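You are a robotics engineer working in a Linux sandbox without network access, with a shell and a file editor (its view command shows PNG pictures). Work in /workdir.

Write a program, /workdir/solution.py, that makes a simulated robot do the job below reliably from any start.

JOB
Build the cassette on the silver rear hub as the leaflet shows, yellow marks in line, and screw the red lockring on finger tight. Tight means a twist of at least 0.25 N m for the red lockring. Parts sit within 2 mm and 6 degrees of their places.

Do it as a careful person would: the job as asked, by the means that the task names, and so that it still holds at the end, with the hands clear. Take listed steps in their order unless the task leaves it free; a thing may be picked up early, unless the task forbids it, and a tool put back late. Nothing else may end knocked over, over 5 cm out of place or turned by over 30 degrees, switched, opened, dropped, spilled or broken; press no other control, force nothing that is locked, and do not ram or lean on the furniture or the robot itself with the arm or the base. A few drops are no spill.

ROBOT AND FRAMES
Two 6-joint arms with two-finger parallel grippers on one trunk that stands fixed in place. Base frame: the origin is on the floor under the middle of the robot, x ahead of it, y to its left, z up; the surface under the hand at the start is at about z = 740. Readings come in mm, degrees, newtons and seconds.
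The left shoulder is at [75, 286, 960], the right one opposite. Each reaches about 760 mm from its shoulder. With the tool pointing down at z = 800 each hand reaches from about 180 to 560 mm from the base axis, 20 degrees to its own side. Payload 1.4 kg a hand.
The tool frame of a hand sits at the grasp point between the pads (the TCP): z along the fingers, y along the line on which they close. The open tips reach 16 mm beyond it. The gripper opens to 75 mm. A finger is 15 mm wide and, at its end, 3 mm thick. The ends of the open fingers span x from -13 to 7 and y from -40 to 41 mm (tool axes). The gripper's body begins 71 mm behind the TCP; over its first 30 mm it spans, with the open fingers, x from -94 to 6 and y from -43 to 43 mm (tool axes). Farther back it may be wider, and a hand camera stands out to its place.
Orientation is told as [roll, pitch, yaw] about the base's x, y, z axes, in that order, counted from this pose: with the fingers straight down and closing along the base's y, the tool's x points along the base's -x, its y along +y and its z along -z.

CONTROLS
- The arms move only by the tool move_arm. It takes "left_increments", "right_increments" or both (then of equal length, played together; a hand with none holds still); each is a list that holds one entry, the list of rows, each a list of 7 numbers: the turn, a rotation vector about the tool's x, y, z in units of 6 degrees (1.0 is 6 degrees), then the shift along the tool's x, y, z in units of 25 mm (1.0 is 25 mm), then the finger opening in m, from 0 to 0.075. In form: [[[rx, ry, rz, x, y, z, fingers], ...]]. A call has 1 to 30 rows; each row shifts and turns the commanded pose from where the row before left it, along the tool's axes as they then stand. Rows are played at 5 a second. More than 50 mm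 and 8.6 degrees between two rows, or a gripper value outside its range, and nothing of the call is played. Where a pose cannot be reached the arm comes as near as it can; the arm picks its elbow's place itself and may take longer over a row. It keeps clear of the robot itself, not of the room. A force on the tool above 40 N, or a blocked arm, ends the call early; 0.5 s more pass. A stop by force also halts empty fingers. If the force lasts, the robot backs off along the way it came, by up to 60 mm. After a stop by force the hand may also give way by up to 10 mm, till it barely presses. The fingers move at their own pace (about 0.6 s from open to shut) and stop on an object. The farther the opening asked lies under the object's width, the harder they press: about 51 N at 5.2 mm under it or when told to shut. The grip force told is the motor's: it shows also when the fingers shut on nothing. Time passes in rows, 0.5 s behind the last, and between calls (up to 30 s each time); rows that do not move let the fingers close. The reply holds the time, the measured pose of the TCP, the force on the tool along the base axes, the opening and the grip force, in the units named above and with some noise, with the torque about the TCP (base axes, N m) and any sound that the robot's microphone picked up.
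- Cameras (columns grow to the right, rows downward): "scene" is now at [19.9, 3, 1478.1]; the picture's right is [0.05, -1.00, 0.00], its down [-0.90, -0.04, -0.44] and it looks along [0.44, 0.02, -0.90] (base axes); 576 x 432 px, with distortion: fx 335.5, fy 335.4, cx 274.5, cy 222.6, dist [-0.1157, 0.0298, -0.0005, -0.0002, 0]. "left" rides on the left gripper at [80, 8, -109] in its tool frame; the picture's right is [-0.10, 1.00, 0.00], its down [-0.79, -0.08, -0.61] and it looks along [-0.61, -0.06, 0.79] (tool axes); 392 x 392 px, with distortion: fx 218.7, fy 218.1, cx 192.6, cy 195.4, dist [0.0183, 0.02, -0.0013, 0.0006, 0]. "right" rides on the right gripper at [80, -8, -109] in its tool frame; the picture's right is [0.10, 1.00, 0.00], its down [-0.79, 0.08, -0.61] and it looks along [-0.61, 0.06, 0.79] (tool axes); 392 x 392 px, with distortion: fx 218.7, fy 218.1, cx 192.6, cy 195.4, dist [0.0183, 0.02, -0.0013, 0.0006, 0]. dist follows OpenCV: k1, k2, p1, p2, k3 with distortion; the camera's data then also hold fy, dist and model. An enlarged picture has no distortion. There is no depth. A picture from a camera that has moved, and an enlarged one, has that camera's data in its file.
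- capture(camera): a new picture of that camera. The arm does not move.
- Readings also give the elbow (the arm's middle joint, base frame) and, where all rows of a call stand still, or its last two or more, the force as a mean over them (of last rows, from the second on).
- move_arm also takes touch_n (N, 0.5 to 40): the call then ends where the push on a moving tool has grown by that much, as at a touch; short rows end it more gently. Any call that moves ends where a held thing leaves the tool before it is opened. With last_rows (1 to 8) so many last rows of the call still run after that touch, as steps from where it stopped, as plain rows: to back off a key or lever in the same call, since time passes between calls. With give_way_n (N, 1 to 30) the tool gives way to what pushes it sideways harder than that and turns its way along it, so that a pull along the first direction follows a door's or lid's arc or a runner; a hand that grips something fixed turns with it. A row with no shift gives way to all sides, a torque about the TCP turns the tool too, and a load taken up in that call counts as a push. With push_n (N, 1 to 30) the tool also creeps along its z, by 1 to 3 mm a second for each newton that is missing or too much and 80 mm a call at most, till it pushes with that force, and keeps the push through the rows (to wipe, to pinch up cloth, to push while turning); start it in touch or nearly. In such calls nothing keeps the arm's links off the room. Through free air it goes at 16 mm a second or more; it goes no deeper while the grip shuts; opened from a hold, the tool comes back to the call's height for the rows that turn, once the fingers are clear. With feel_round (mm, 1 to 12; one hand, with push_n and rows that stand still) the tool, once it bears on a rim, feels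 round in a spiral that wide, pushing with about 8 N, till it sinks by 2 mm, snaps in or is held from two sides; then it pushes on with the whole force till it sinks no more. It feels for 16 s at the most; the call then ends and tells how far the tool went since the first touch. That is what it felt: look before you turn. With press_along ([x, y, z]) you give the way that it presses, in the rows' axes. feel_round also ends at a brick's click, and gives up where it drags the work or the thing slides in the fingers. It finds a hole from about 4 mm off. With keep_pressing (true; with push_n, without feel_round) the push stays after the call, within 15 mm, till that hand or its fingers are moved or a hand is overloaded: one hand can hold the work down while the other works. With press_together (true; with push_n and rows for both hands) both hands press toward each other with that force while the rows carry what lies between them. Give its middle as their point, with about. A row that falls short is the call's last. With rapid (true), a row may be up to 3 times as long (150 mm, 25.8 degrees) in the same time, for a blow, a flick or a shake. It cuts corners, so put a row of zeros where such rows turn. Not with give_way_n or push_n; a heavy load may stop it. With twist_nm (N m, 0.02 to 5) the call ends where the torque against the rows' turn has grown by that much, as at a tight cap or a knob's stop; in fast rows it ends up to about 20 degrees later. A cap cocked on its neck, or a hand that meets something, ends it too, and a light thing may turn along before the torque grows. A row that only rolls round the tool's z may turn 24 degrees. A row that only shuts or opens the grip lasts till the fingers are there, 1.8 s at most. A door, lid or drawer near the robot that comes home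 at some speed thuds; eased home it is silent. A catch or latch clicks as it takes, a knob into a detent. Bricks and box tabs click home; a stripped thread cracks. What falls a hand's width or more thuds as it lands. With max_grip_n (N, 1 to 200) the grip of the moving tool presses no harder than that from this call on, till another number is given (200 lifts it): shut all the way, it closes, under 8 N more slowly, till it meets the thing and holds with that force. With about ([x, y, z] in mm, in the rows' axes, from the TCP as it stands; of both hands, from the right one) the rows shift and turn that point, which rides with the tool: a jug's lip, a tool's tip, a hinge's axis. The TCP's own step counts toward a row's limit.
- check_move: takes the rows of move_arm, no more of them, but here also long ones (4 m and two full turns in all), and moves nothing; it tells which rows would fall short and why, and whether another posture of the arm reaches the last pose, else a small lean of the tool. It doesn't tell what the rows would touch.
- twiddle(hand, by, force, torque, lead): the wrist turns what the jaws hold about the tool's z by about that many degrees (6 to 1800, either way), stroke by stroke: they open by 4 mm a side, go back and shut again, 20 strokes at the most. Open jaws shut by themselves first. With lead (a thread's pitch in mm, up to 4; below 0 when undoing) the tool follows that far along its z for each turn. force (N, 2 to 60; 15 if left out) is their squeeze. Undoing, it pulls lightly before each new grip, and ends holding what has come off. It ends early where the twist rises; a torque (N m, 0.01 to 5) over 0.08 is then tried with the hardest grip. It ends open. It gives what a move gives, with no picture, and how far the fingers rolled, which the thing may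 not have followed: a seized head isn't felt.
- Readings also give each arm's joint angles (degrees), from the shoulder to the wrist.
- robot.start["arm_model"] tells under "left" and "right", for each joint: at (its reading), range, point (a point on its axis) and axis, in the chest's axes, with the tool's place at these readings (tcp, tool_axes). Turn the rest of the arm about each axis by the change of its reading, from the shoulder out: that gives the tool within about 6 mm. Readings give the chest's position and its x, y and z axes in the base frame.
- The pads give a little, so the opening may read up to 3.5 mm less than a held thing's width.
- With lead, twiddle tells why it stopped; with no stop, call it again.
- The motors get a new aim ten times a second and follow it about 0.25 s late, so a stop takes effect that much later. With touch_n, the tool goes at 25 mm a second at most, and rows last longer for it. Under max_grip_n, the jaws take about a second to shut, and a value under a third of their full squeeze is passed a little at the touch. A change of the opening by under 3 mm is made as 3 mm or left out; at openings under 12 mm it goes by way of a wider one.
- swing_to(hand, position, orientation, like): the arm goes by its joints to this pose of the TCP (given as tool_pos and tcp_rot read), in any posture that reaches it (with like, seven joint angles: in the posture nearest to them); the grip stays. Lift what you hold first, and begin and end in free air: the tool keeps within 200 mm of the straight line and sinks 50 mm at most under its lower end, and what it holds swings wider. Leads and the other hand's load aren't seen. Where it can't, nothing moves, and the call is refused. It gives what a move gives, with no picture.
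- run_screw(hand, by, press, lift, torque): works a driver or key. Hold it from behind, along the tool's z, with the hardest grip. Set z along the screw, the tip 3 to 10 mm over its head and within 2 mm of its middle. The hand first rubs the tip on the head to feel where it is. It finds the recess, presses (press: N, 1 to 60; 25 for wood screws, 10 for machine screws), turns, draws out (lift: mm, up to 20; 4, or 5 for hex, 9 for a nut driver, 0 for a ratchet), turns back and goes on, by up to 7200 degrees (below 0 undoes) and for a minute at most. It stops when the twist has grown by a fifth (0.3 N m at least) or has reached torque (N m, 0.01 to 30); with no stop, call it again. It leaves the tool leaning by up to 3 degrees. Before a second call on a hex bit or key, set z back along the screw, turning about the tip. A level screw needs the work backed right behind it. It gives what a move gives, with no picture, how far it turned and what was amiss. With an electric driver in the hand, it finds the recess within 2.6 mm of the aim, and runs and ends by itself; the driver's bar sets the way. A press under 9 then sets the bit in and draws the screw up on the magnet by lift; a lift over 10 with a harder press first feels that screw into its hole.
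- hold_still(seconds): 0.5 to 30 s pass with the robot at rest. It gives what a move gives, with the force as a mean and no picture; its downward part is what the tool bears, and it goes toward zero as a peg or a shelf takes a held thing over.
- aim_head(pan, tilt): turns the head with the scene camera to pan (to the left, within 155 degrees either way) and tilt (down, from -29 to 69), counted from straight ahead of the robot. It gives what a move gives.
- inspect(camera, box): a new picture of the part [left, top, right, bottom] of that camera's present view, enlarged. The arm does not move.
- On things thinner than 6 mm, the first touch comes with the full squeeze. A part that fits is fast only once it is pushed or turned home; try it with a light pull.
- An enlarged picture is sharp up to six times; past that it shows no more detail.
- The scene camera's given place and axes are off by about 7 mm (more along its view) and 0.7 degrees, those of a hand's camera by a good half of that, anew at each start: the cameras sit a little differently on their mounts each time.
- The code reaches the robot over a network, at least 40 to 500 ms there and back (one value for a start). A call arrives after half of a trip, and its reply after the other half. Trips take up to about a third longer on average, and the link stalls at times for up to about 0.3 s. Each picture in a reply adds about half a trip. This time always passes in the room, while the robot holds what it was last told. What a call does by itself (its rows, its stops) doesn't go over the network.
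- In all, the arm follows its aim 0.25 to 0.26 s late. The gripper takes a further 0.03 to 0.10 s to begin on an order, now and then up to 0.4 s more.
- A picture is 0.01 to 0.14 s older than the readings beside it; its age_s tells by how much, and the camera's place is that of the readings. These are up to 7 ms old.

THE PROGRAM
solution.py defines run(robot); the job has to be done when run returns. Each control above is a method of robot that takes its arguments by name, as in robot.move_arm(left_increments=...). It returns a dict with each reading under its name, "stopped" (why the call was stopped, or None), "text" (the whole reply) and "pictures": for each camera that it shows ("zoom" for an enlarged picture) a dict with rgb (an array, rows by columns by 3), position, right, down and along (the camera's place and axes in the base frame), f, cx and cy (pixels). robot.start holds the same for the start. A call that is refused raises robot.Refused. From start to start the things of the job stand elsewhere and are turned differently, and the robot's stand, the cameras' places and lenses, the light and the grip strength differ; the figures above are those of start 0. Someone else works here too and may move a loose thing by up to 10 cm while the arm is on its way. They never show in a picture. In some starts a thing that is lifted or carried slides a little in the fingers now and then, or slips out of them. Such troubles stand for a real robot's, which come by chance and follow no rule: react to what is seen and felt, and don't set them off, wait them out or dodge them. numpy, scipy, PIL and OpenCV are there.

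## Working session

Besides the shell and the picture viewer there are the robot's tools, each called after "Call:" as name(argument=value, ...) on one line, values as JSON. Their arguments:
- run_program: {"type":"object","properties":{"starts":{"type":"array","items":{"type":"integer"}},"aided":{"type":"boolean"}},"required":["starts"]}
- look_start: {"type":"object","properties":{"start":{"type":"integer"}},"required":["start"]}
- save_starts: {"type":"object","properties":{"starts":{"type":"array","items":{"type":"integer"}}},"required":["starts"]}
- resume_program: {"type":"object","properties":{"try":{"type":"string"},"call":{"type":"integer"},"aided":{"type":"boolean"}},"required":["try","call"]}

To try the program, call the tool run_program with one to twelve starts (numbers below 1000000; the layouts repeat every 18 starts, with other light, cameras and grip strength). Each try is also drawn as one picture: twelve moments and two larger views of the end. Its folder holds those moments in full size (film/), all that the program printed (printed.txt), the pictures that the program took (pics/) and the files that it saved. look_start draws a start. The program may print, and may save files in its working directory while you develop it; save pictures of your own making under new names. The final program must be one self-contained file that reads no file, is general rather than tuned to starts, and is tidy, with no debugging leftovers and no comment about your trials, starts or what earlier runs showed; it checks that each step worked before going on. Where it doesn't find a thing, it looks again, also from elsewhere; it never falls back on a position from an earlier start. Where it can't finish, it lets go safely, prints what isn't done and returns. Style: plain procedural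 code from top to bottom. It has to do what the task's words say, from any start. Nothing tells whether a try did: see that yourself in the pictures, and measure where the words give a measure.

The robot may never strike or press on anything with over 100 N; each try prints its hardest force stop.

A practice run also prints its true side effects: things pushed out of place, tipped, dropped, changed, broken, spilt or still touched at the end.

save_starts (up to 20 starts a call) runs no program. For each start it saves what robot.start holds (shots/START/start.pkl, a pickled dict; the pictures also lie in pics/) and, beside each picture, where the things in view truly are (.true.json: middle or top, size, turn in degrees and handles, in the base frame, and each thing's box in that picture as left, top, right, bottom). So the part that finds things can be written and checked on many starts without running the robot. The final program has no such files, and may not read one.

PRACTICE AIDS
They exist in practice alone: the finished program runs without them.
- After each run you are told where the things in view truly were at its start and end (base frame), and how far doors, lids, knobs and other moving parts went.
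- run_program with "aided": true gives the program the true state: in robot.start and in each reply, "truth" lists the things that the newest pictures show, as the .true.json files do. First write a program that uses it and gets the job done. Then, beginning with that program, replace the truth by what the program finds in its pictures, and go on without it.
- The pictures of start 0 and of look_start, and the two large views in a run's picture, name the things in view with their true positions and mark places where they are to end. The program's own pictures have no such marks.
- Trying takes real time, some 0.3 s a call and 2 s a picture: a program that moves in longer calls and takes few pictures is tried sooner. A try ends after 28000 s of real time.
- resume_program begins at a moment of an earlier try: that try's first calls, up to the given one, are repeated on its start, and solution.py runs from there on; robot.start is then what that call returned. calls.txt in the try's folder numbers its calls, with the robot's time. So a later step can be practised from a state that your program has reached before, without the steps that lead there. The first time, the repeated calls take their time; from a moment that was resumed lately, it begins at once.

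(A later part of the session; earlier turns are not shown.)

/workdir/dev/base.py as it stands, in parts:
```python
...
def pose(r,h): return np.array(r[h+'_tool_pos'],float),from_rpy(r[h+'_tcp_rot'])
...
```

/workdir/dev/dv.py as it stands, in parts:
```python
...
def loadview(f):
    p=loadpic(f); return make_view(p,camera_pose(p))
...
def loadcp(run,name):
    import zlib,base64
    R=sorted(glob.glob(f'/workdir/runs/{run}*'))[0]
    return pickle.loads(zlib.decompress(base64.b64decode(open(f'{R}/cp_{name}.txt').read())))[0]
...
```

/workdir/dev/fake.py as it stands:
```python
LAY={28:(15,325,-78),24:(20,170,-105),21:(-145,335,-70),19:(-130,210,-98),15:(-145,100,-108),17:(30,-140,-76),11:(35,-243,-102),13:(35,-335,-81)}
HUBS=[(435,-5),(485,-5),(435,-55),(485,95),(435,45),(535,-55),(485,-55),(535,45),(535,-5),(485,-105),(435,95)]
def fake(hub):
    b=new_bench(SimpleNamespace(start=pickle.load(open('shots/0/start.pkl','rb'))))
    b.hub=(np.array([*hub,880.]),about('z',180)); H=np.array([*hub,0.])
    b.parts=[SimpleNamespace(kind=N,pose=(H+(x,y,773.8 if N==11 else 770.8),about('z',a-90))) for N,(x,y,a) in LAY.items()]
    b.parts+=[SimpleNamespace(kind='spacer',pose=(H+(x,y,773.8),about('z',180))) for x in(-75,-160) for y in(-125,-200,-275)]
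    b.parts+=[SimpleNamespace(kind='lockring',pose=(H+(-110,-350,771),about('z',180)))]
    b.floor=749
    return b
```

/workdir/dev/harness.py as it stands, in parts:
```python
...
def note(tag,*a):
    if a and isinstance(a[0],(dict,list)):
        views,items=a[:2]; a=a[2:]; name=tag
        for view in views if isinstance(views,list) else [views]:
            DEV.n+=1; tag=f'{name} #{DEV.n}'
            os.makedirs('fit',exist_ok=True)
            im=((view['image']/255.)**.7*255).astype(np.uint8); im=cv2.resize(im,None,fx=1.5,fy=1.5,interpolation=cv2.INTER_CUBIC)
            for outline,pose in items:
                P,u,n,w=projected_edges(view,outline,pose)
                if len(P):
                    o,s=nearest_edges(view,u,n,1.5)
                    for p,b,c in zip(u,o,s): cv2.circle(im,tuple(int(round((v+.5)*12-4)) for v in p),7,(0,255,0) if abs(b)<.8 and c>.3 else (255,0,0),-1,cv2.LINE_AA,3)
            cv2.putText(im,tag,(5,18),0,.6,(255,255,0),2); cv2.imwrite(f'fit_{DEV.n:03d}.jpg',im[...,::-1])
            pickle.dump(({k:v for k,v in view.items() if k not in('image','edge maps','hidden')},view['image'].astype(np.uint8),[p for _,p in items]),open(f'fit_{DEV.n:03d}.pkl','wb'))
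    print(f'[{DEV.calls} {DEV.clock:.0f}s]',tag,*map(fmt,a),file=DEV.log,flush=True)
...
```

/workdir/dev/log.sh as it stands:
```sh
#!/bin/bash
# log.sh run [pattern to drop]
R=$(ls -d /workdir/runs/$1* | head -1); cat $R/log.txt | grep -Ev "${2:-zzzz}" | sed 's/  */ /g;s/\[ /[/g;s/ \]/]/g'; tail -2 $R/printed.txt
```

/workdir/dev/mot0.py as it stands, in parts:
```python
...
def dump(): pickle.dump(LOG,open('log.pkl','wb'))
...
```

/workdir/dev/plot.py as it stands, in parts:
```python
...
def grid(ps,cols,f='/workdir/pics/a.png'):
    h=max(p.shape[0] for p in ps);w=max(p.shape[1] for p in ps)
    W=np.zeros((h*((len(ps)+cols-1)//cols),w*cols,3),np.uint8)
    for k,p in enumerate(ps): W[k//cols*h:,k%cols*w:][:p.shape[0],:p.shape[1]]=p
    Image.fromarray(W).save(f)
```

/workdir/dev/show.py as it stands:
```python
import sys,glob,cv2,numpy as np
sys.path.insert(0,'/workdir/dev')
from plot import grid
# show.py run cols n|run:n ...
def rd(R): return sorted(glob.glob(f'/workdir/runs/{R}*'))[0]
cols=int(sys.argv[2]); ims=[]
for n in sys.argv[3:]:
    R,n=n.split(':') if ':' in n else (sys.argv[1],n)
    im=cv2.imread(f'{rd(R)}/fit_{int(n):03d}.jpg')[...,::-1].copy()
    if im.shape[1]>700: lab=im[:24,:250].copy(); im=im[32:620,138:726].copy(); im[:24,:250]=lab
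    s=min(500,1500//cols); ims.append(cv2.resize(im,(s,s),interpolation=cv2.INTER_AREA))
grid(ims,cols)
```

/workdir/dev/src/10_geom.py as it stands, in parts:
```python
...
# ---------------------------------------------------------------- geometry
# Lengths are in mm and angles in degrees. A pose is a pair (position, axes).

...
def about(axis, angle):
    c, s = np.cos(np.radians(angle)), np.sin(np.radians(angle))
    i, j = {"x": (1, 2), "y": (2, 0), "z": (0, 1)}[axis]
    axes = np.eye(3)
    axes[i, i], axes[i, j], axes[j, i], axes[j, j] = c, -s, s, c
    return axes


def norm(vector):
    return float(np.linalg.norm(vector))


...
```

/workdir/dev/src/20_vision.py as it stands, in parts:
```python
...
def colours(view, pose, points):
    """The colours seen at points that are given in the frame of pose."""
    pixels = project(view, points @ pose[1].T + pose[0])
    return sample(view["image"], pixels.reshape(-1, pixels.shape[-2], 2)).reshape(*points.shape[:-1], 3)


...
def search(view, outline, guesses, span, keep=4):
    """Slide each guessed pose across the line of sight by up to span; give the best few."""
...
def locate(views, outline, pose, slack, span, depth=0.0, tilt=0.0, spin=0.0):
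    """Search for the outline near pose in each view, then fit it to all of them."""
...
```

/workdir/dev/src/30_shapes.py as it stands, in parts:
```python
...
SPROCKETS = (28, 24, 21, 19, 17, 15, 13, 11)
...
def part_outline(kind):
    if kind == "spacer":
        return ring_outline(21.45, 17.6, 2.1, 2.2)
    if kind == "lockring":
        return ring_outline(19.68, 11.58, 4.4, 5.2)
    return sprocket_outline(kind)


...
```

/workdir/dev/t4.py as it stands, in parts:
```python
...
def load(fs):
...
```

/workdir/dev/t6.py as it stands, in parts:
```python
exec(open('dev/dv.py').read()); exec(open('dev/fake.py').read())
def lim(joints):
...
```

```bash
cd /workdir; cat > dev/around.sh <<'E'
#!/bin/bash
# around.sh run pattern before after
/workdir/dev/log.sh $1 'found|TRUTH|hub scene' | grep -B${3:-12} -A${4:-3} -E "${2:-TROUBLE}" | cut -c1-130
E
chmod +x dev/around.sh; dev/around.sh 033_start18 TROUBLE 14 2; echo; dev/around.sh 033_start33 TROUBLE 8 1;  grep -h -v '\[\]$' runs/033*/texts.txt | sed 's/"right joints allow[^"]*"//;s/"left joints allow[^"]*"//' | grep -v '\[[, ]*\]$' | cut -c1-200 | head -40
```

```text
[343 676s] mark 0.00 2.89
[343 676s] sight #191 0.91 [0. 0.6 0.1 0.1 -0. 0.1]
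[343 676s] close_in [-1.3 0.4 -0.9 0. 0.1 -0.]
[344 681s] settled [0.7 0.5 0.7 0. -0.1 0.1]
[345 681s] mark 0.00 2.74
[345 681s] sight #192 0.91 [0. -0.8 -0.3 -0. 0. -0.1]
[345 681s] close_in [-0.6 -1. -1.3 -0. 0. -0.2]
[346 685s] settled [0.3 0.5 0. 0. -0.2 -0.]
[347 685s] mark 0.00 2.79
[347 685s] sight #193 0.92 [0.2 0.1 -0.2 0. 0. 0.]
[347 685s] close_in [-0. -0.4 -0.4 -0.1 0.2 0.]
[348 690s] settled [0.7 0.5 1. -0. -0. -0.1]
[349 690s] mark 0.00 2.38
[349 690s] sight #194 0.25 [-0.2 -0. 0.4 0.3 -0.2 -1.3]
[349 690s] TROUBLE the 17-tooth sprocket is not where it was
[350 690s] CHECKPOINT 8_1 350
[352 699s] settled [-0.7 0.8 -1.5 0.3 0.2 0.]
--
[388 757s] mark 0.00 2.42
[388 757s] sight #203 0.91 [-0.5 0.8 -0. -0. -0. 0.1]
[388 757s] close_in [0.1 1.3 0.1 -0. -0.3 0.]
[389 761s] settled [1.5 -0.2 0.3 0. -0.2 -0.]
[390 761s] mark 0.00 2.41
[390 761s] sight #204 0.89 [0.6 -0.8 -0.3 0.1 0. -0.1]
[390 761s] close_in [-1.1 -0.6 -1. -0. 0.1 -0.1]
[391 765s] settled [0.7 -0.3 -0. 0. -0.1 0.1]
[392 765s] mark 0.00 2.42
[392 765s] sight #205 0.91 [-0.2 0.6 0.2 -0. -0. -0.1]
[392 765s] close_in [-0.9 1.2 -0.2 -0.1 -0. -0.3]
[393 770s] settled [-1.3 0.7 -0.3 -0. 0. 0.5]
[394 770s] mark -127.06 0.04
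[394 770s] sight #206 0.31 [1.3 -2.2 0.6 2.1 1.9 -1.6]
[394 770s] TROUBLE the 17-tooth sprocket is not where it was
[397 780s] settled [-0.4 1. -0.6 0.3 -0. 0.]
[399 790s] settled [-0.4 0.4 -0.1 0.1 -0.2 0.3]

[379 692s] close_in [0.6 -1.1 -1.2 -0.2 -0.2 -0.3]
[380 696s] settled [0.8 -0. 0.1 0.1 -0. 0.3]
[381 696s] mark 0.00 3.08
[381 696s] sight #229 0.88 [0.2 0.4 -0. -0. -0. 0.1]
[381 696s] close_in [-0.7 -0.1 -0.3 -0.1 0. -0.2]
[382 700s] settled [-1.5 -0.8 -1.4 -0.2 0.2 0.2]
[383 700s] mark 0.00 3.58
[383 700s] sight #230 0.30 [0.3 1.5 -1.2 1. 0.9 -2.1]
[383 700s] TROUBLE the 17-tooth sprocket is not where it was
[384 700s] CHECKPOINT 8_1 384
767  [, 'stopped in row 16 (right hand): the torque grew by the amount asked; the commanded pose is now the measured one']
773  [, 'stopped in row 4 (right hand): the torque grew by the amount asked; the commanded pose is now the measured one']
248  ['left hand out of reach, approached as far as the arm can: row 10 (row 10: joint 4 at its end (1 is at the shoulder); short by 8.0 mm and 4.0 degrees)', ]
250  ['left hand out of reach, approached as far as the arm can: row 19 (row 19: joint 4 at its end (1 is at the shoulder); short by 2.0 mm and 4.0 degrees)', ]
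252  ['left hand out of reach, approached as far as the arm can: row 1 (row 1: joint 4 at its end (1 is at the shoulder); short by 4.0 mm and 5.0 degrees)', ]
736  [, 'stopped in row 12 (left hand): the torque grew by the amount asked; the commanded pose is now the measured one']
742  [, 'stopped in row 3 (left hand): the torque grew by the amount asked; the commanded pose is now the measured one']
760  [, 'stopped in row 5 (right hand): the torque grew by the amount asked; the commanded pose is now the measured one']
767  [, 'stopped in row 12 (right hand): the torque grew by the amount asked; the commanded pose is now the measured one']
778  [, 'stopped in row 7 (right hand): the torque grew by the amount asked; the commanded pose is now the measured one']
338  ['left hand out of reach, approached as far as the arm can: row 28 (row 28: joint 4 at its end (1 is at the shoulder); short by 19.0 mm and 4.0 degrees)', , 'the left forearm leant on something, 
757  [, 'stopped in row 3 (left hand): the held thing left the tool; the commanded pose is now the measured one']
801  [, 'stopped in row 15 (right hand): the torque grew by the amount asked; the commanded pose is now the measured one']
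806  [, 'stopped in row 3 (right hand): the torque grew by the amount asked; the commanded pose is now the measured one']
799  [, 'stopped in row 11 (right hand): the torque grew by the amount asked; the commanded pose is now the measured one']
804  [, 'stopped in row 3 (right hand): the torque grew by the amount asked; the commanded pose is now the measured one']
```

```bash
cd /workdir && python3 dev/show.py 033_start18 3 193 194 205 206 033_start33:229 033_start33:230
```

```text
(no output)
```

View /workdir/pics/a.png

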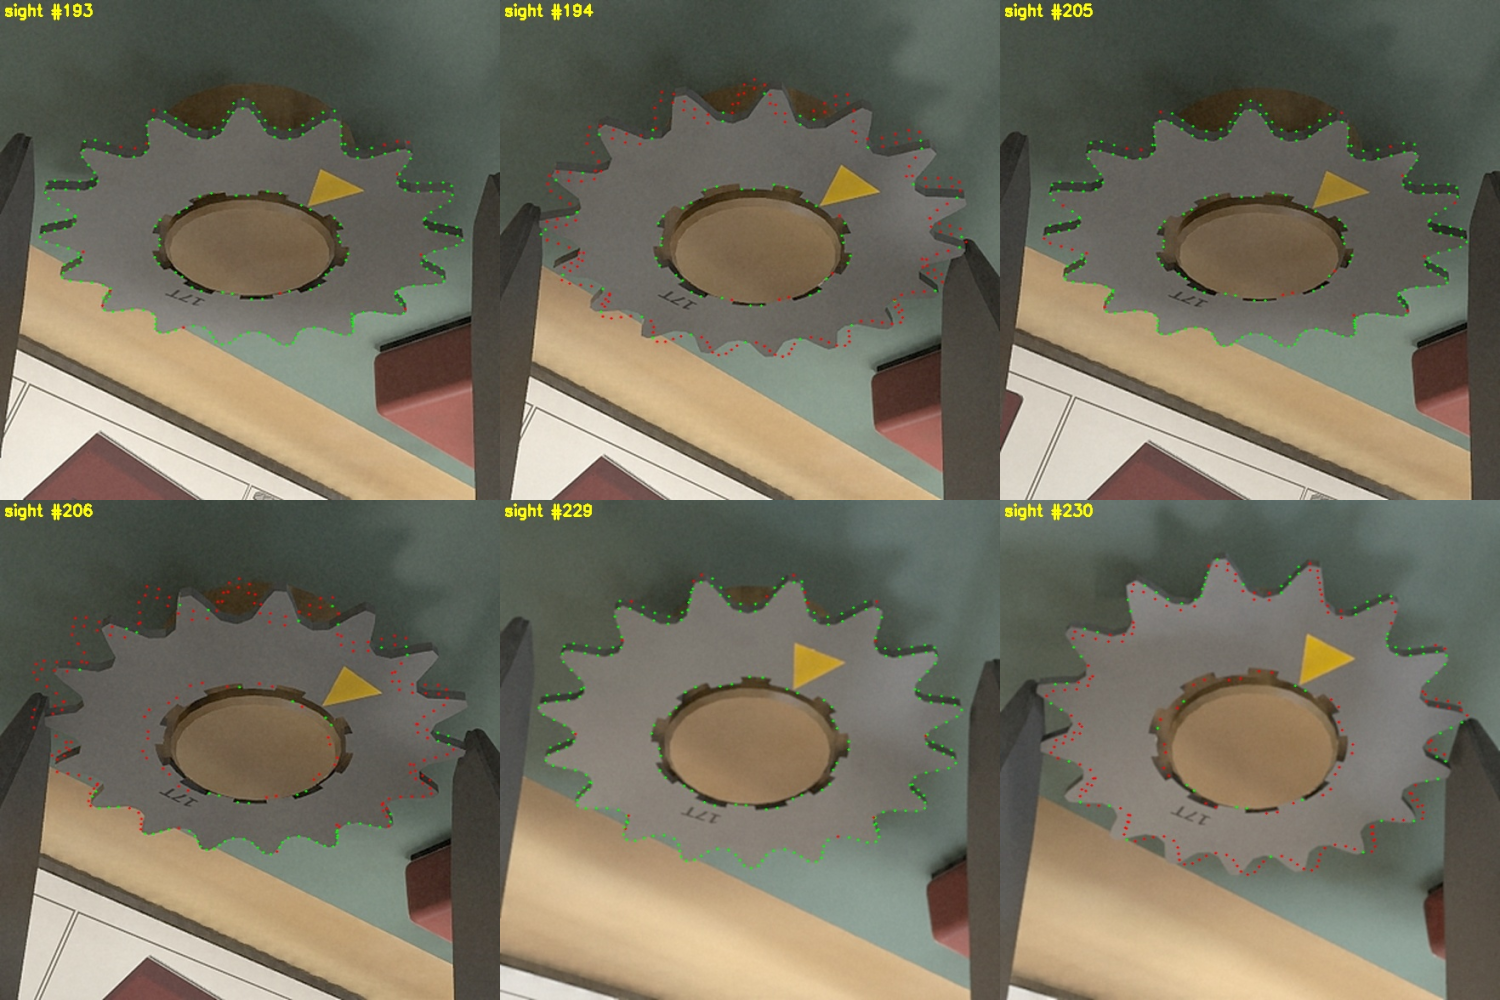

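```bash
cd /workdir && dev/around.sh 033_start31 'TROUBLE the fing' 24 1 | grep -v '\] mark'; echo; dev/log.sh 033_start21 'found|TRUTH|hub scene|hub hand' | awk '/PART 21/{p=1} p' | head -32 | cut -c1-120; echo;  dev/log.sh 033_start25 'found|TRUTH|hub scene|hub hand|\] mark' | grep -B14 -A2 'TROUBLE the left' | cut -c1-120; grep -h ^338 runs/033_start25/texts.txt
```

```text
[334 482s] lower -8 [0.6 1.6 -4.4] [-0.6 0.9 -0.4] [1.3 0.8 -0.2]
[335 485s] lower -19.25 [-0. 0.9 -17.8] [0.1 0.2 0.] [-0.1 0.1 0.7]
[336 485s] hub hand #150 0.82 [0.3 -0.2 -0.2 0. 0.1 -0.1]
[338 485s] held #153 0.56 [0.1 0.2 0.1 -0.1 0.7 -0.]
[338 485s] on hub [-0.1 -0.2 -17.6] [0.1 -0.5 0.1]
[342 490s] seated #155 0.87 [0.3 0.3 0.4] [-0.2 0.3 -0.]
[342 490s] CHECKPOINT 6_0 342
[342 490s] PART 19 left [14.2 8.7 0.9] 4.00
[345 497s] hub hand #157 0.81 [-1.8 -0.2 -2.6 -0.3 0.7 0.2]
[346 497s] hub hand #158 0.78 [-0. -0.1 0.1 -0. -0. -0.1]
[348 505s] sight #159 0.92 [-2.1 0.3 -0.1 0.1 -0. 0.2]
[349 510s] settled [2.4 -0.9 0.1 -0.2 -0.6 -0.4]
[350 510s] sight #160 0.94 [0.2 -0.4 0.1 -0. 0. -0.]
[351 514s] settled [1. 0.3 -0.1 -0.1 -0.2 0.1]
[352 514s] sight #161 0.91 [-0.4 0.1 -0.4 0.1 0. 0.]
[352 514s] close_in [-1.1 -0.6 -0.2 0.1 0.2 -0.1]
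[353 518s] settled [0.3 0.1 -0.2 0.2 -0. 0.1]
[354 518s] sight #162 0.90 [-0.5 0.6 -1.1 0.2 0. 0.1]
[354 518s] close_in [-0.5 0.2 -0.2 0. 0. 0.]
[356 522s] gripped 0.00
[358 525s] TROUBLE the fingers missed the 19-tooth sprocket
[359 525s] CHECKPOINT 6_1 359

[228 420s] PART 21 left [5.4 10.4 0.9] 4.00
[234 437s] mark -171.43 0.02
[234 437s] sight #125 0.66 [-1.1 -1. 1. 0.3 0.9 -0.6]
[235 442s] settled [0.6 -2. -0.7 -0.5 -0.3 0.2]
[236 442s] mark -154.29 0.43
[236 442s] sight #126 0.65 [-0.3 0.9 0.4 0.2 -0. 0.3]
[237 446s] settled [-1.8 -0.7 0.8 0.1 0.2 0.1]
[238 446s] mark -171.43 0.02
[238 446s] sight #127 0.59 [-0.1 -0.7 -0.2 -0.1 0.1 -0.1]
[238 446s] close_in [1.6 0.6 -0.9 -0.1 -0.1 -0.1]
[239 451s] settled [-0.7 -0.2 -0.2 -0.1 -0. -0.2]
[240 451s] mark -154.29 0.36
[240 451s] sight #128 0.58 [0.5 0.4 -0.2 0.1 -0.1 -0.1]
[240 451s] close_in [0.9 1. -0.1 0.2 -0.1 0.1]
[242 455s] gripped 1.00
[243 457s] picked 1.00 [-0.4 -0.5 -1.8]
[247 469s] mark -154.29 5.60
[247 469s] held #130 0.89 [1.9 -10.1 -2.9 -6.2 13.4 -161.9]
[247 469s] on hub [0.5 9.8 33.8] [2. -1. -162.1]
[248 474s] TROUBLE the left arm was short of its aim
[249 474s] CHECKPOINT 4_1 249
[250 478s] TROUBLE the left arm was short of its aim
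    raise Trouble(f"the {hand.name} arm was {reply['stopped'] or 'short of its aim'}")
<run_path>.Trouble: the left arm was short of its aim

[321 556s] on hub [0.7 0. 4.1] [0. -0.1 -0.1]
[322 561s] lower -8 [-0.6 0.6 -0.1] [0.5 1. -0.] [-1. 0.4 2.1]
[323 566s] lower -8 [0.8 -0.4 -9.7] [-0.1 -0.1 -0.] [-0.1 0. 0.4]
[324 569s] lower -12.90 [0.1 -0.2 -10.3] [-0.1 0.3 -0.1] [-1.5 0. 1.3]
[326 569s] held #186 0.82 [-0.3 -0.3 0.4 0. -0.1 0.]
[326 569s] on hub [0.3 0.1 -9.9] [-0.1 0.4 -0.1]
[330 573s] seated #188 0.81 [0.6 0.1 4.1] [-8.6 2.5 -0.2]
[333 582s] sight #189 0.59 [0.6 0.5 -0.1 -7.9 2.2 0.1]
[334 587s] settled [-0.4 0.4 1.7 0.1 -0.5 0.1]
[335 587s] sight #190 0.73 [-0.1 -3.3 -3.8 -0.7 0.4 -0.]
[335 587s] close_in [0.9 -3.7 -5.1 -0.8 0.8 -0.]
[336 590s] settled [-0.3 -0.2 1.8 -0.1 -0.4 -0.1]
[337 590s] sight #191 0.52 [0.5 -0.3 0.6 -6.4 -18.9 131.2]
[337 590s] close_in [-7.3 9.6 0.2 -5.9 -18.9 131.3]
[338 597s] TROUBLE the left arm was short of its aim
[339 597s] CHECKPOINT 6_1 339
[341 607s] settled [2.6 -1.5 -1.1 0.2 -0.3 -0.5]
338  ['left hand out of reach, approached as far as the arm can: row 28 (row 28: joint 4 at its end (1 is at the shoulder); short by 19.0 mm and 4.0 degrees)', "left joints allow a turn about the tool's z of: [0.0, -10.0]", 'the left forearm leant on something, up to 5 N']
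```

```bash
cd /workdir && python3 dev/show.py 033_start31 4 161 162 033_start21:125 033_start21:126 033_start21:128 033_start21:129 033_start21:130 033_start25:187 033_start25:188 033_start25:189 033_start25:190 033_start25:191; grep TRUTH runs/033_start25/log.txt | grep -i ninet | cut -c1-200;  grep TRUTH runs/033_start31/log.txt | grep -i ninet | cut -c1-200
```

```text
[339 597s] TRUTH {'name': 'nineteen-tooth sprocket', 'centre': [485.0, -55.0, 862.0], 'yaw': -90.0, 'tilt': 0, 'foot_top_z': [861.0, 863.0]}
[430 636s] TRUTH {'name': 'nineteen-tooth sprocket', 'centre': [485.0, -55.0, 862.0], 'yaw': -90.0, 'tilt': 0, 'foot_top_z': [861.0, 863.0]}
[359 525s] TRUTH {'name': 'nineteen-tooth sprocket', 'centre': [307.0, 295.0, 769.0], 'yaw': -103.0, 'tilt': 28, 'foot_top_z': [743.0, 794.0]}
[450 561s] TRUTH {'name': 'nineteen-tooth sprocket', 'centre': [307.0, 295.0, 769.0], 'yaw': -103.0, 'tilt': 28, 'foot_top_z': [743.0, 794.0]}
```

View /workdir/pics/a.png

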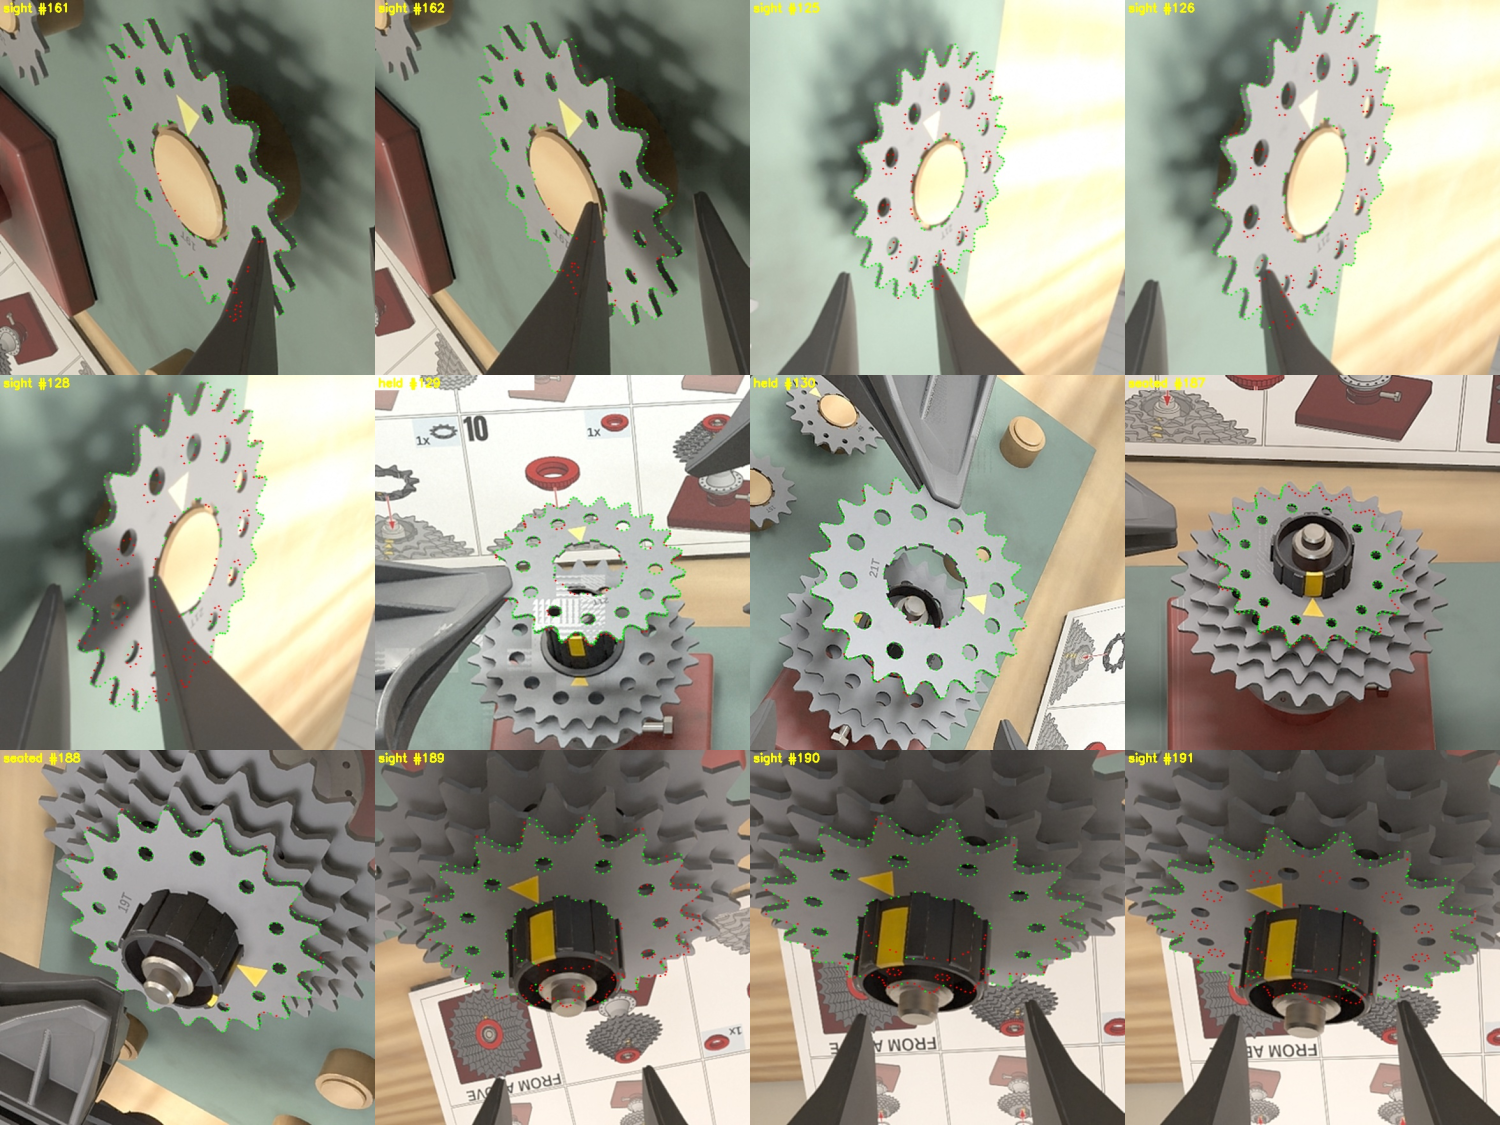

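```bash
cd /workdir && dev/log.sh 033_start26 'found|TRUTH|hub scene|\] mark|settled' | tail -32 | cut -c1-120; grep TRUTH runs/033_start26/log.txt | grep -i lockr | cut -c1-200; dev/around.sh 033_start23 TROUBLE 4 5; python3 - <<'E'
import sys; sys.path.insert(0,'/workdir/dev')
from dv import *
import os
for f in sorted(glob.glob('runs/033_start23/cp_*_1.txt')):
    b=loadcp('033_start23',os.path.basename(f)[3:-4]); print(f,b.floor,b.hub[0],[(p.kind,p.pose[0]) for p in b.parts],[(h.offsets,h.base) for h in b.hands.values()])
E
```

```text
[722 1473s] stroke 125 False 37.00 [-7.6 1.6 -2.2] [-1. -42. 6.]
[724 1480s] hub hand #455 0.54 [-0.5 0.1 0.3 0.1 0.1 0.2]
[724 1480s] ring #456 0.71 [-0.2 0. 6.9]
[726 1485s] ring grip 37.20 [0.2 1.4 1.]
[727 1491s] stroke 125 False 37.00 [-6.5 1.6 -0.6] [2. -43. 8.]
[729 1498s] hub hand #457 0.52 [0.4 -0.2 -0.1 0. -0.1 -0.]
[729 1498s] ring #458 0.70 [-0.2 -0. 6.5]
[732 1508s] ring grip 37.00 [-2.1 0.2 -0.2]
[733 1513s] stroke 125 False 37.00 [-5.9 1.2 -0.5] [-1. -22. 7.]
[735 1521s] hub hand #459 0.53 [-0.1 -0.2 0.1 -0.2 -0. -0.2]
[735 1521s] ring #460 0.66 [-0.2 -0.1 6.2]
[738 1531s] ring grip 0.00 [-1.1 -1. 5.4]
[740 1533s] hub hand #461 0.53 [0.8 1.4 -0.2 -0.1 -0. 0.1]
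[740 1533s] ring #462 0.70 [-0.1 -0.1 6.3]
[742 1539s] ring grip 0.00 [-1.6 -3.9 8.1]
[744 1540s] hub hand #463 0.57 [1. 1.3 -0.2 -0. -0. 0.2]
[744 1540s] ring #464 0.72 [-0.1 -0.2 6.3]
[746 1546s] ring grip 38.20 [0.5 -0.5 1.]
[747 1552s] stroke 125 False 38.20 [-4.1 0.7 -0.4] [1. 12. 7.]
[749 1559s] hub hand #465 0.53 [-1.3 -2.8 -0. -0. 0. -0.3]
[749 1559s] ring #466 0.72 [-0.1 -0.2 6.]
[756 1583s] ring grip 37.00 [-3.4 0. 0.2]
[757 1585s] STOPPED stopped in row 3 (left hand): the held thing left the tool; the commanded pose is now the measured o
[757 1585s] TROUBLE the left arm was stopped in row 3 (left hand): the held thing left the tool; the commanded pose is n
[758 1585s] CHECKPOINT 15_1 758
[771 1597s] survey 0 [536.5 45.4 893.3] -179.95 759.38
[771 1597s] strokes left 40 30 -95
[773 1608s] hub hand #467 0.60 [-0.6 -2.1 0.7 0. 0. -0.3]
[773 1608s] ring #468 0.32 [0.1 0.1 10.4]
[773 1608s] TROUBLE the lockring can't be made out on the hub
Looking again, because the left arm was stopped in row 3 (left hand): the held thing left the tool; the commanded pose i
Not finished: the lockring can't be made out on the hub.
[758 1585s] TRUTH {'name': 'red lockring', 'centre': [536.0, 45.0, 882.0], 'yaw': 111.0, 'tilt': 0, 'foot_top_z': [876.0, 887.0]}
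[774 1608s] TRUTH {'name': 'red lockring', 'centre': [536.0, 45.0, 882.0], 'yaw': 111.0, 'tilt': 0, 'foot_top_z': [876.0, 887.0]}
[181 331s] held #94 0.80 [0.1 0.4 0.6 -0.1 0. -0.]
[181 331s] on hub [0.3 0.1 -20.7] [0.1 0.2 -0.2]
[185 336s] seated #96 0.74 [0.5 -0.2 0.7] [0.3 0.1 0.1]
[185 336s] CHECKPOINT 3_0 185
[185 336s] TROUBLE neither hand can bring the spacer to the hub
[186 336s] CHECKPOINT 3_1 186
[189 350s] settled [0.5 -0.3 -0.7 -0.5 -0.6 -0.2]
[191 358s] settled [-0.4 1.4 -1.8 0.3 0.1 0.]
[202 360s] mark -154.29 2.17
[203 360s] mark 170.53 2.57
runs/033_start23/cp_3_1.txt 751.357311122905 [432.33  -8.8  883.37] [(21, array([288.32, 326.7 , 774.21])), (19, array([303.19, 201.78, 773.64])), (17, array([ 462.42, -148.38,  772.76])), (15, array([288.24,  91.78, 773.04])), (13, array([ 466.93, -343.03,  772.57])), (11, array([ 468.06, -251.79,  774.17])), ('lockring', array([ 322.73, -358.77,  771.59])), ('spacer', array([ 357.89, -283.64,  773.9 ])), ('spacer', array([ 272.83, -283.47,  774.5 ])), ('spacer', array([ 358.53, -208.73,  773.55])), ('spacer', array([ 274.27, -209.43,  771.82])), ('spacer', array([632.81, -64.13, 773.37]))] [(array([ 0.2 , -0.48, -0.38, -2.64,  2.52, -0.92]), array([-17.08,  -8.56,   2.23])), (array([ 0.28, -0.25, -0.46,  1.27,  1.89,  0.41]), array([-0.62, -1.62, -1.65]))]
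```

```bash
cd /workdir && cat > dev/stat.py <<'E'
import sys,glob,re,numpy as np
np.set_printoptions(precision=1,suppress=True,linewidth=200)
def vecs(l): return [np.array(v.split(),float) for v in re.findall(r'\[([-\d. e+]+)\]',l[l.index(']')+1:])]
for R in sorted(glob.glob(f'/workdir/runs/{sys.argv[1]}*')):
    out=[];kind=None;mins={};first=False;L=0
    for l in open(R+'/log.txt'):
        w=l.split()
        if len(w)<3: continue
        if w[2]=='PART': kind=w[3]; first=True; L=0
        m=re.search(r'\] (held|sight|hub hand|hub scene|seated|ring) #(\d+) ([\d.]+)',l)
        if m:
            k,n,s=m.group(1),m.group(2),float(m.group(3))
            if s<mins.get(k,(9,))[0]: mins[k]=(s,n)
            if k=='held':
                d=vecs(l)[0]
                lim=(16,6) if first and kind in('28','24','21','19') else (3,3)
                if np.linalg.norm(d[:3])>lim[0] or np.linalg.norm(d[3:5 if kind in('spacer','lockring') else 6])>lim[1]: out.append(f'{kind}#{n}{"f"*first}{d}')
                first=False
            if k=='seated':
                a,b=vecs(l)
                if abs(a[2])>1.5 or np.linalg.norm(b[:2])>2.5: out.append(f'SEAT {kind}#{n} {a[2]} {b[:2]}')
        if w[2]=='lower' and w[3]=='-8':
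            L+=1
            if L>3: out.append(f'L{kind}')
    print(R[-7:],' '.join(f'{k} {s}#{n}' for k,(s,n) in mins.items())); print('    ',re.sub(r' +',' ','; '.join(out)))
E
python3 dev/stat.py 033; python3 dev/stat.py 027
```

```text
start18 hub scene 0.74#186 hub hand 0.58#6 sight 0.25#194 held 0.61#139 seated 0.81#116
     
start20 hub scene 0.59#240 hub hand 0.54#256 sight 0.61#235 held 0.44#161 seated 0.7#234 ring 0.82#471
     21#108f[-3. -8.6 -0.5 0.5 0.4 6.3]; SEAT spacer#234 0.4 [ 3.4 -2.3]
start21 hub scene 0.8#4 hub hand 0.64#88 sight 0.58#128 held 0.56#61 seated 0.76#28
     21#130f[ 1.9 -10.1 -2.9 -6.2 13.4 -161.9]
start22 hub scene 0.74#342 hub hand 0.58#449 sight 0.71#278 held 0.58#216 seated 0.72#391 ring 0.87#452
     
start23 hub scene 0.64#322 hub hand 0.55#286 sight 0.65#380 held 0.58#213 seated 0.46#148 ring 0.9#436
     SEAT 21#142 5.0 [-6.6 6.3]; spacer#201f[-0.3 -0.2 2.2 -2.4 -2.6 -0.1]
start25 hub scene 0.82#116 hub hand 0.7#110 sight 0.52#191 held 0.58#59 seated 0.81#188
     SEAT 19#188 4.1 [-8.6 2.5]
start26 hub scene 0.71#333 hub hand 0.52#457 sight 0.53#125 held 0.48#161 seated 0.7#307 ring 0.32#468
     SEAT spacer#52 0.8 [0.6 2.5]; L17
start27 hub scene 0.67#365 hub hand 0.51#501 sight 0.64#204 held 0.45#175 seated 0.62#443 ring 0.7#470
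     L13; L13; L13; L13; L11
start31 hub scene 0.77#156 hub hand 0.76#79 sight 0.56#74 held 0.51#90 seated 0.72#67
     
start33 hub scene 0.68#351 hub hand 0.6#446 sight 0.3#230 held 0.54#219 seated 0.6#265 ring 0.83#493
     spacer#336f[-0.3 -0. 1.8 2.9 1.6 0. ]; Lspacer; Lspacer
_start0 hub scene 0.86#54 hub hand 0.46#6 sight 0.76#34 held 0.6#39 seated 0.82#53
     L24; L24; L24; L24; L24; L24; 24#95[ 1.7 8.7 -0.9 0.3 0.9 9.9]; L24; L24; L24; L24; L24; L24; L24; L24; L24
start12 hub scene 0.71#356 hub hand 0.6#332 sight 0.63#352 held 0.54#115 seated 0.66#355 ring 0.9#471
     SEAT 24#79 2.5 [ 0.8 -5.3]; L19; SEAT spacer#345 0.5 [ 2.1 -2.3]; SEAT spacer#350 1.6 [-1.2 -1.1]
start13 hub scene 0.87#76 hub hand 0.71#40 sight 0.7#33 held 0.58#55 seated 0.76#75
     
_start6 hub scene 0.7#246 hub hand 0.54#496 sight 0.58#84 held 0.52#58 seated 0.73#77 ring 0.78#529
     L17; spacer#257f[-1. -0.4 3.6 7.4 3.4 0.2]; L15; L15; L15; L15; L13; L13; L13; L13; L13; L13; L13; L13; L13; L13
```

```bash
cd /workdir && dev/log.sh 033_start27 'found|CHECKP|TRUTH|\] mark|hub hand|sight|held #|settled|close_in|hub scene' | awk '/PART 13/{p=1} /PART lock/{p=0} p' | cut -c1-110; for s in 18 20 22 23 25 26 31 33; do dev/log.sh 033_start$s | grep -E 'PART|lower -8' | sed 's/^\[[0-9]* //' | awk '/PART/{if(n>1)print s; s=$3" "$4":"; n=0} /lower/{s=s" "$4" "$5" "$6; n++} END{if(n>1)print s}'; done; python3 dev/show.py 033_start26 3 457 161 125 033_start27:175 033_start23:148 033_start20:234
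```

```text
[559 995s] PART 13 right [21.4 52.7 0.4] 0.00
[573 1022s] gripped 54.60
[574 1024s] picked 54.60 [1.3 -0.1 -1.3]
[578 1029s] on hub [-0.6 4.2 40.5] [-0.6 -0.2 -0.2]
[582 1037s] on hub [1.3 1.2 16.3] [0.1 -0.2 -0.]
[586 1042s] on hub [-1. -1.7 2.1] [-0.4 0.2 0.3]
[590 1046s] on hub [0.3 0. 2.2] [0.3 0. 0.2]
[591 1052s] lower -8 [-1.4 -2.1 -0.] [-0.5 0.6 -0.1] [-1. 0.1 1.3]
[592 1058s] lower -8 [-2.2 -1.4 -0.] [-0.9 1. -0.2] [-0.9 -0.8 0.3]
[593 1062s] lower -8 [1.2 0.2 -4.] [-0.7 0.5 -0.1] [-1.6 -0.8 -1.3]
[594 1065s] lower -8 [-2.4 -2.7 -0.4] [-0.7 1. -0.1] [0.2 0.2 1.6]
[597 1065s] on hub [-3.5 -2. 0.4] [-0.6 0.4 -0.1]
[601 1070s] on hub [1. -0.7 1.8] [0. -0.3 -0.3]
[605 1075s] on hub [0.7 -1. 2.7] [-0.2 -0.1 -0.]
[609 1079s] on hub [1. 1.3 3.3] [-0.2 0.1 0.1]
[613 1084s] on hub [0. -0.1 4.1] [0. 0. 0.1]
[614 1091s] lower -8 [-4.7 -2.4 0.3] [-0.8 1.1 0.] [1.1 -0.3 1.]
[615 1096s] lower -8 [1.2 0.4 -4.6] [-0.8 0.8 -0.4] [-1.6 -0.3 0.4]
[616 1098s] lower -8 [0.5 0.1 -4.8] [-0.2 0. -0.2] [-3.2 -2.3 -1.6]
[619 1098s] on hub [0.1 0.1 -4.3] [-0.1 -0.4 -0.3]
[623 1104s] seated #414 0.72 [0. 0. 0.8] [-0.2 0. -0.2]
[623 1104s] PART 11 right [21.1 36.6 0.4] 0.00
[635 1126s] gripped 46.60
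[636 1128s] picked 46.60 [0.2 0. -1.2]
[640 1132s] on hub [-0.4 2.6 38.8] [-1. -0.2 0.5]
[644 1140s] on hub [1.9 -0.8 18.6] [0.1 -0.3 0.1]
[648 1145s] on hub [1.5 0.7 0.2] [0. -0.6 0.]
[652 1150s] on hub [-0.6 0.6 2.8] [-0. 0.3 -0.1]
[653 1156s] lower -8 [-2.6 -1.5 -0.1] [-0.5 0.9 0.1] [-0.6 0.6 1.1]
[654 1161s] lower -8 [-2.6 -2.1 0.3] [-1. 1.6 -0.3] [-0.4 0.3 1.6]
[655 1166s] lower -8 [0.5 0. -3.3] [-0.8 1.2 0.] [2.2 1.5 2.4]
[656 1168s] lower -8 [0.2 -0.6 -3.5] [-0.1 0.4 0.1] [-2.9 -1.6 1.4]
[659 1168s] on hub [-0.3 -0.3 -3.1] [-0.3 0.1 0.2]
[663 1174s] seated #443 0.62 [0.1 -0.5 -0.2] [-0. 0.1 0.2]
28 left: [-0.8 1.7 -1.] [-0.6 -0.8 -10.5]
21 left: [-1.9 1. -0.8] [0.5 0. -9.7]
spacer right: [-0.4 0.3 -6.5] [-0.4 0.6 -7.]
11 right: [-2.6 -2.2 -0.8] [-0.1 0. -4.7] [-0.3 -0.6 -4.6]
spacer right: [-0.4 -0.7 -3.] [-0.7 -0.1 -5.8]
19 left: [-2.7 1.1 0.4] [0.7 0.2 -8.3]
spacer right: [0. -1.1 -3.] [-0.6 -0.5 -3.1] [-0.1 -1. -3.]
21 left: [-1.8 0.6 -0.4] [0.3 0.1 -6.6]
11 right: [0.1 -0.1 -2.6] [0.1 -0.2 -3.5] [-0.1 0.2 -3.3]
19 left: [-0.6 0.6 -0.1] [0.8 -0.4 -9.7]
24 left: [-0.1 -0. -0.3] [0.7 0.2 -8.2]
17 right: [-2.2 -1.9 -0.8] [-2. -1.5 -1.] [0.5 0.3 -6.] [0.5 0.4 -7.7]
13 right: [-0.9 0.4 -1.] [0.7 -0.4 -3.2] [0.4 0.2 -3.7]
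spacer right: [-3.3 -3. -0.1] [-1.2 -0.5 -0.4] [0.6 1.6 -4.4]
24 left: [-0.6 1.3 -0.1] [0. 0.1 -7.5]
19 left: [-2.3 0.5 -0.1] [-0.9 0.6 -0.1] [0.7 -0.5 -10.4]
spacer right: [-0.1 0.7 -2.9] [0.3 0.2 -3.] [0.4 0.2 -3.] [0.6 -0.1 -3.3] [-0.1 1. -2.7]
```

View /workdir/pics/a.png

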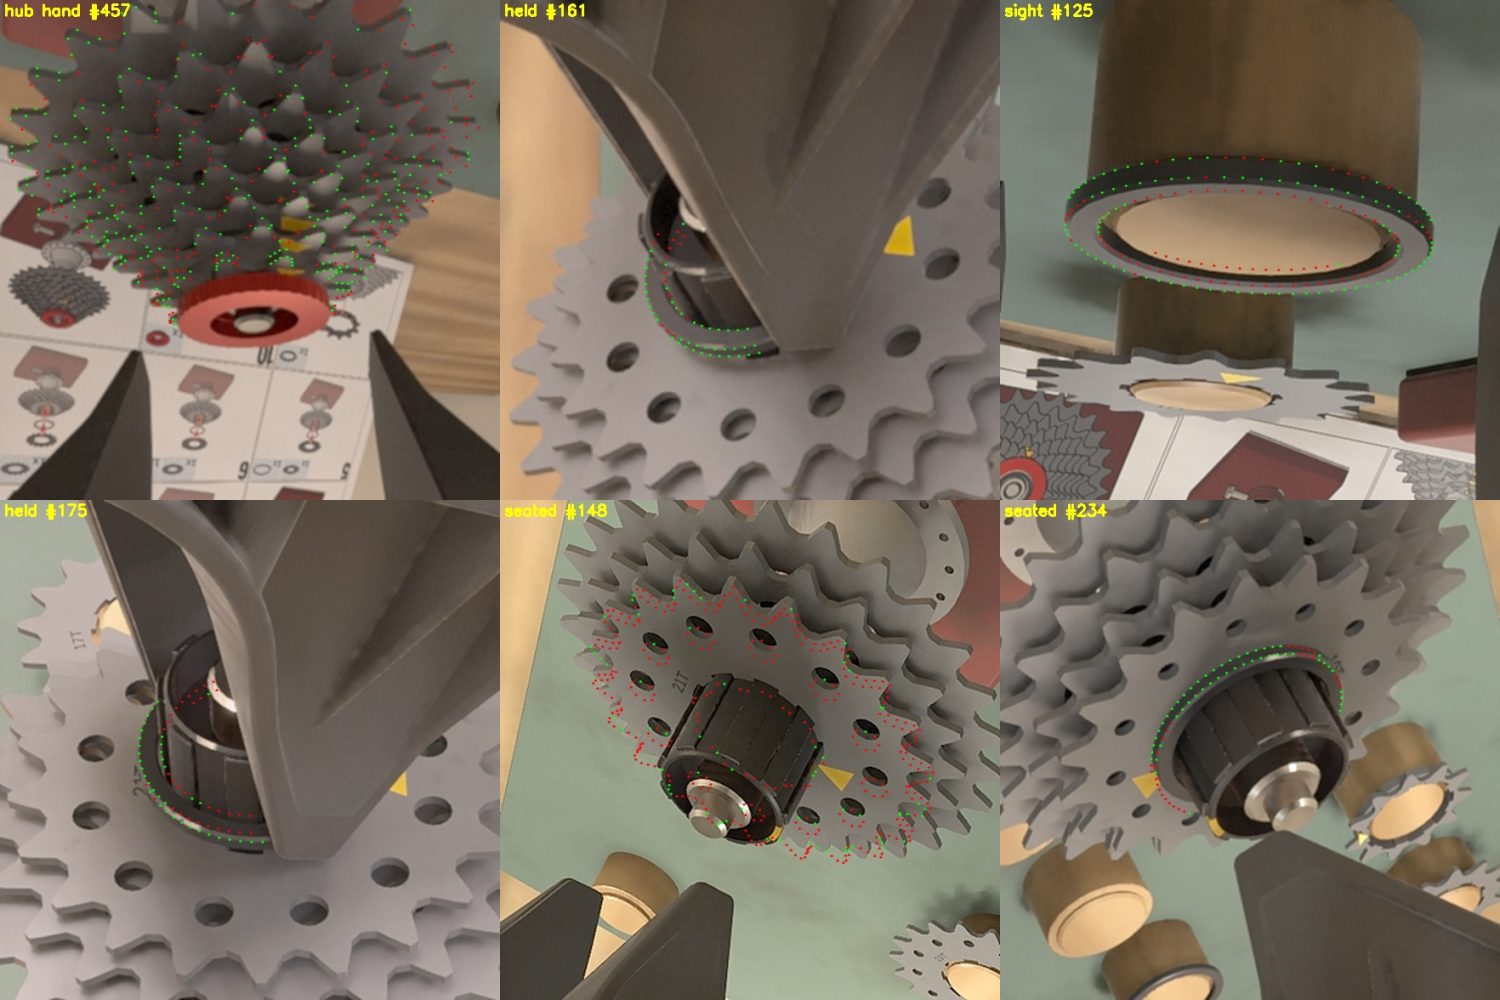

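```bash
cd /workdir && cat > dev/t7.py <<'E'
exec(open('dev/dv.py').read()); exec(open('dev/fake.py').read())
import os
data=[]
for R in sorted(glob.glob('runs/033_*')+glob.glob('runs/027_*')):
    b=loadcp(R[5:],'1_0'); fs=sorted(glob.glob(R+'/pics/*zoom.png'))[:45]; V=[]
    for f in fs:
        j=json.load(open(f.replace('.png','.json')))
        if j['position'][2]>1400: V.append((f,j))
    parts=b.parts+[SimpleNamespace(kind=28,pose=(b.hub[0]+(15,325,-110),np.eye(3)))]
    for p in parts:
        if p.kind not in SPROCKETS: continue
        best=None
        for f,j in V:
            d=(p.pose[0]-j['position']); u=np.array([d@j['right'],d@j['down']])/(d@j['along'])*j['f']+[j['cx'],j['cy']]
            e=norm(u-[288,216])
            if j['f']>1200 and e<80 and (best is None or e<best[0]): best=(e,f)
        if best is None: print('none',R,p.kind); continue
        v=loadview(best[1]); g=(p.pose[0],about('z',LAY[p.kind][2]-90))
        pose,sh=locate([v],part_outline(p.kind),g,[20,20,5,1,1,2],12,5)
        v.pop('edge maps',0); v['image']=v['image'].astype(np.uint8); data.append((R[-7:],p.kind,v,pose,sh))
pickle.dump(data,open('/tmp/marks.pkl','wb')); print(len(data),np.sort([d[4] for d in data])[:12])
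E
python3 dev/t7.py; cat > dev/t8.py <<'E'
exec(open('dev/dv.py').read())
data=pickle.load(open('/tmp/marks.pkl','rb')); ims=[]
for R,k,v,pose,sh in data:
    if R in('start21','start31','start33','start23'):
        v={**v,'image':v['image'].astype(np.float32)}
        x,y=np.meshgrid(np.linspace(12,32,100),np.linspace(-10,10,100)); P=np.stack([x,y,0*x],-1)
        im=cv2.resize(colours(v,pose,P).astype(np.uint8),(180,180)); cv2.putText(im,f'{R[-2:]} {k}',(2,14),0,.5,(255,0,0),1); ims.append(im)
grid(ims,8)
E
python3 dev/t8.py
```

```text
112 [0.82 0.82 0.82 0.83 0.83 0.83 0.83 0.83 0.83 0.83 0.84 0.84]
```

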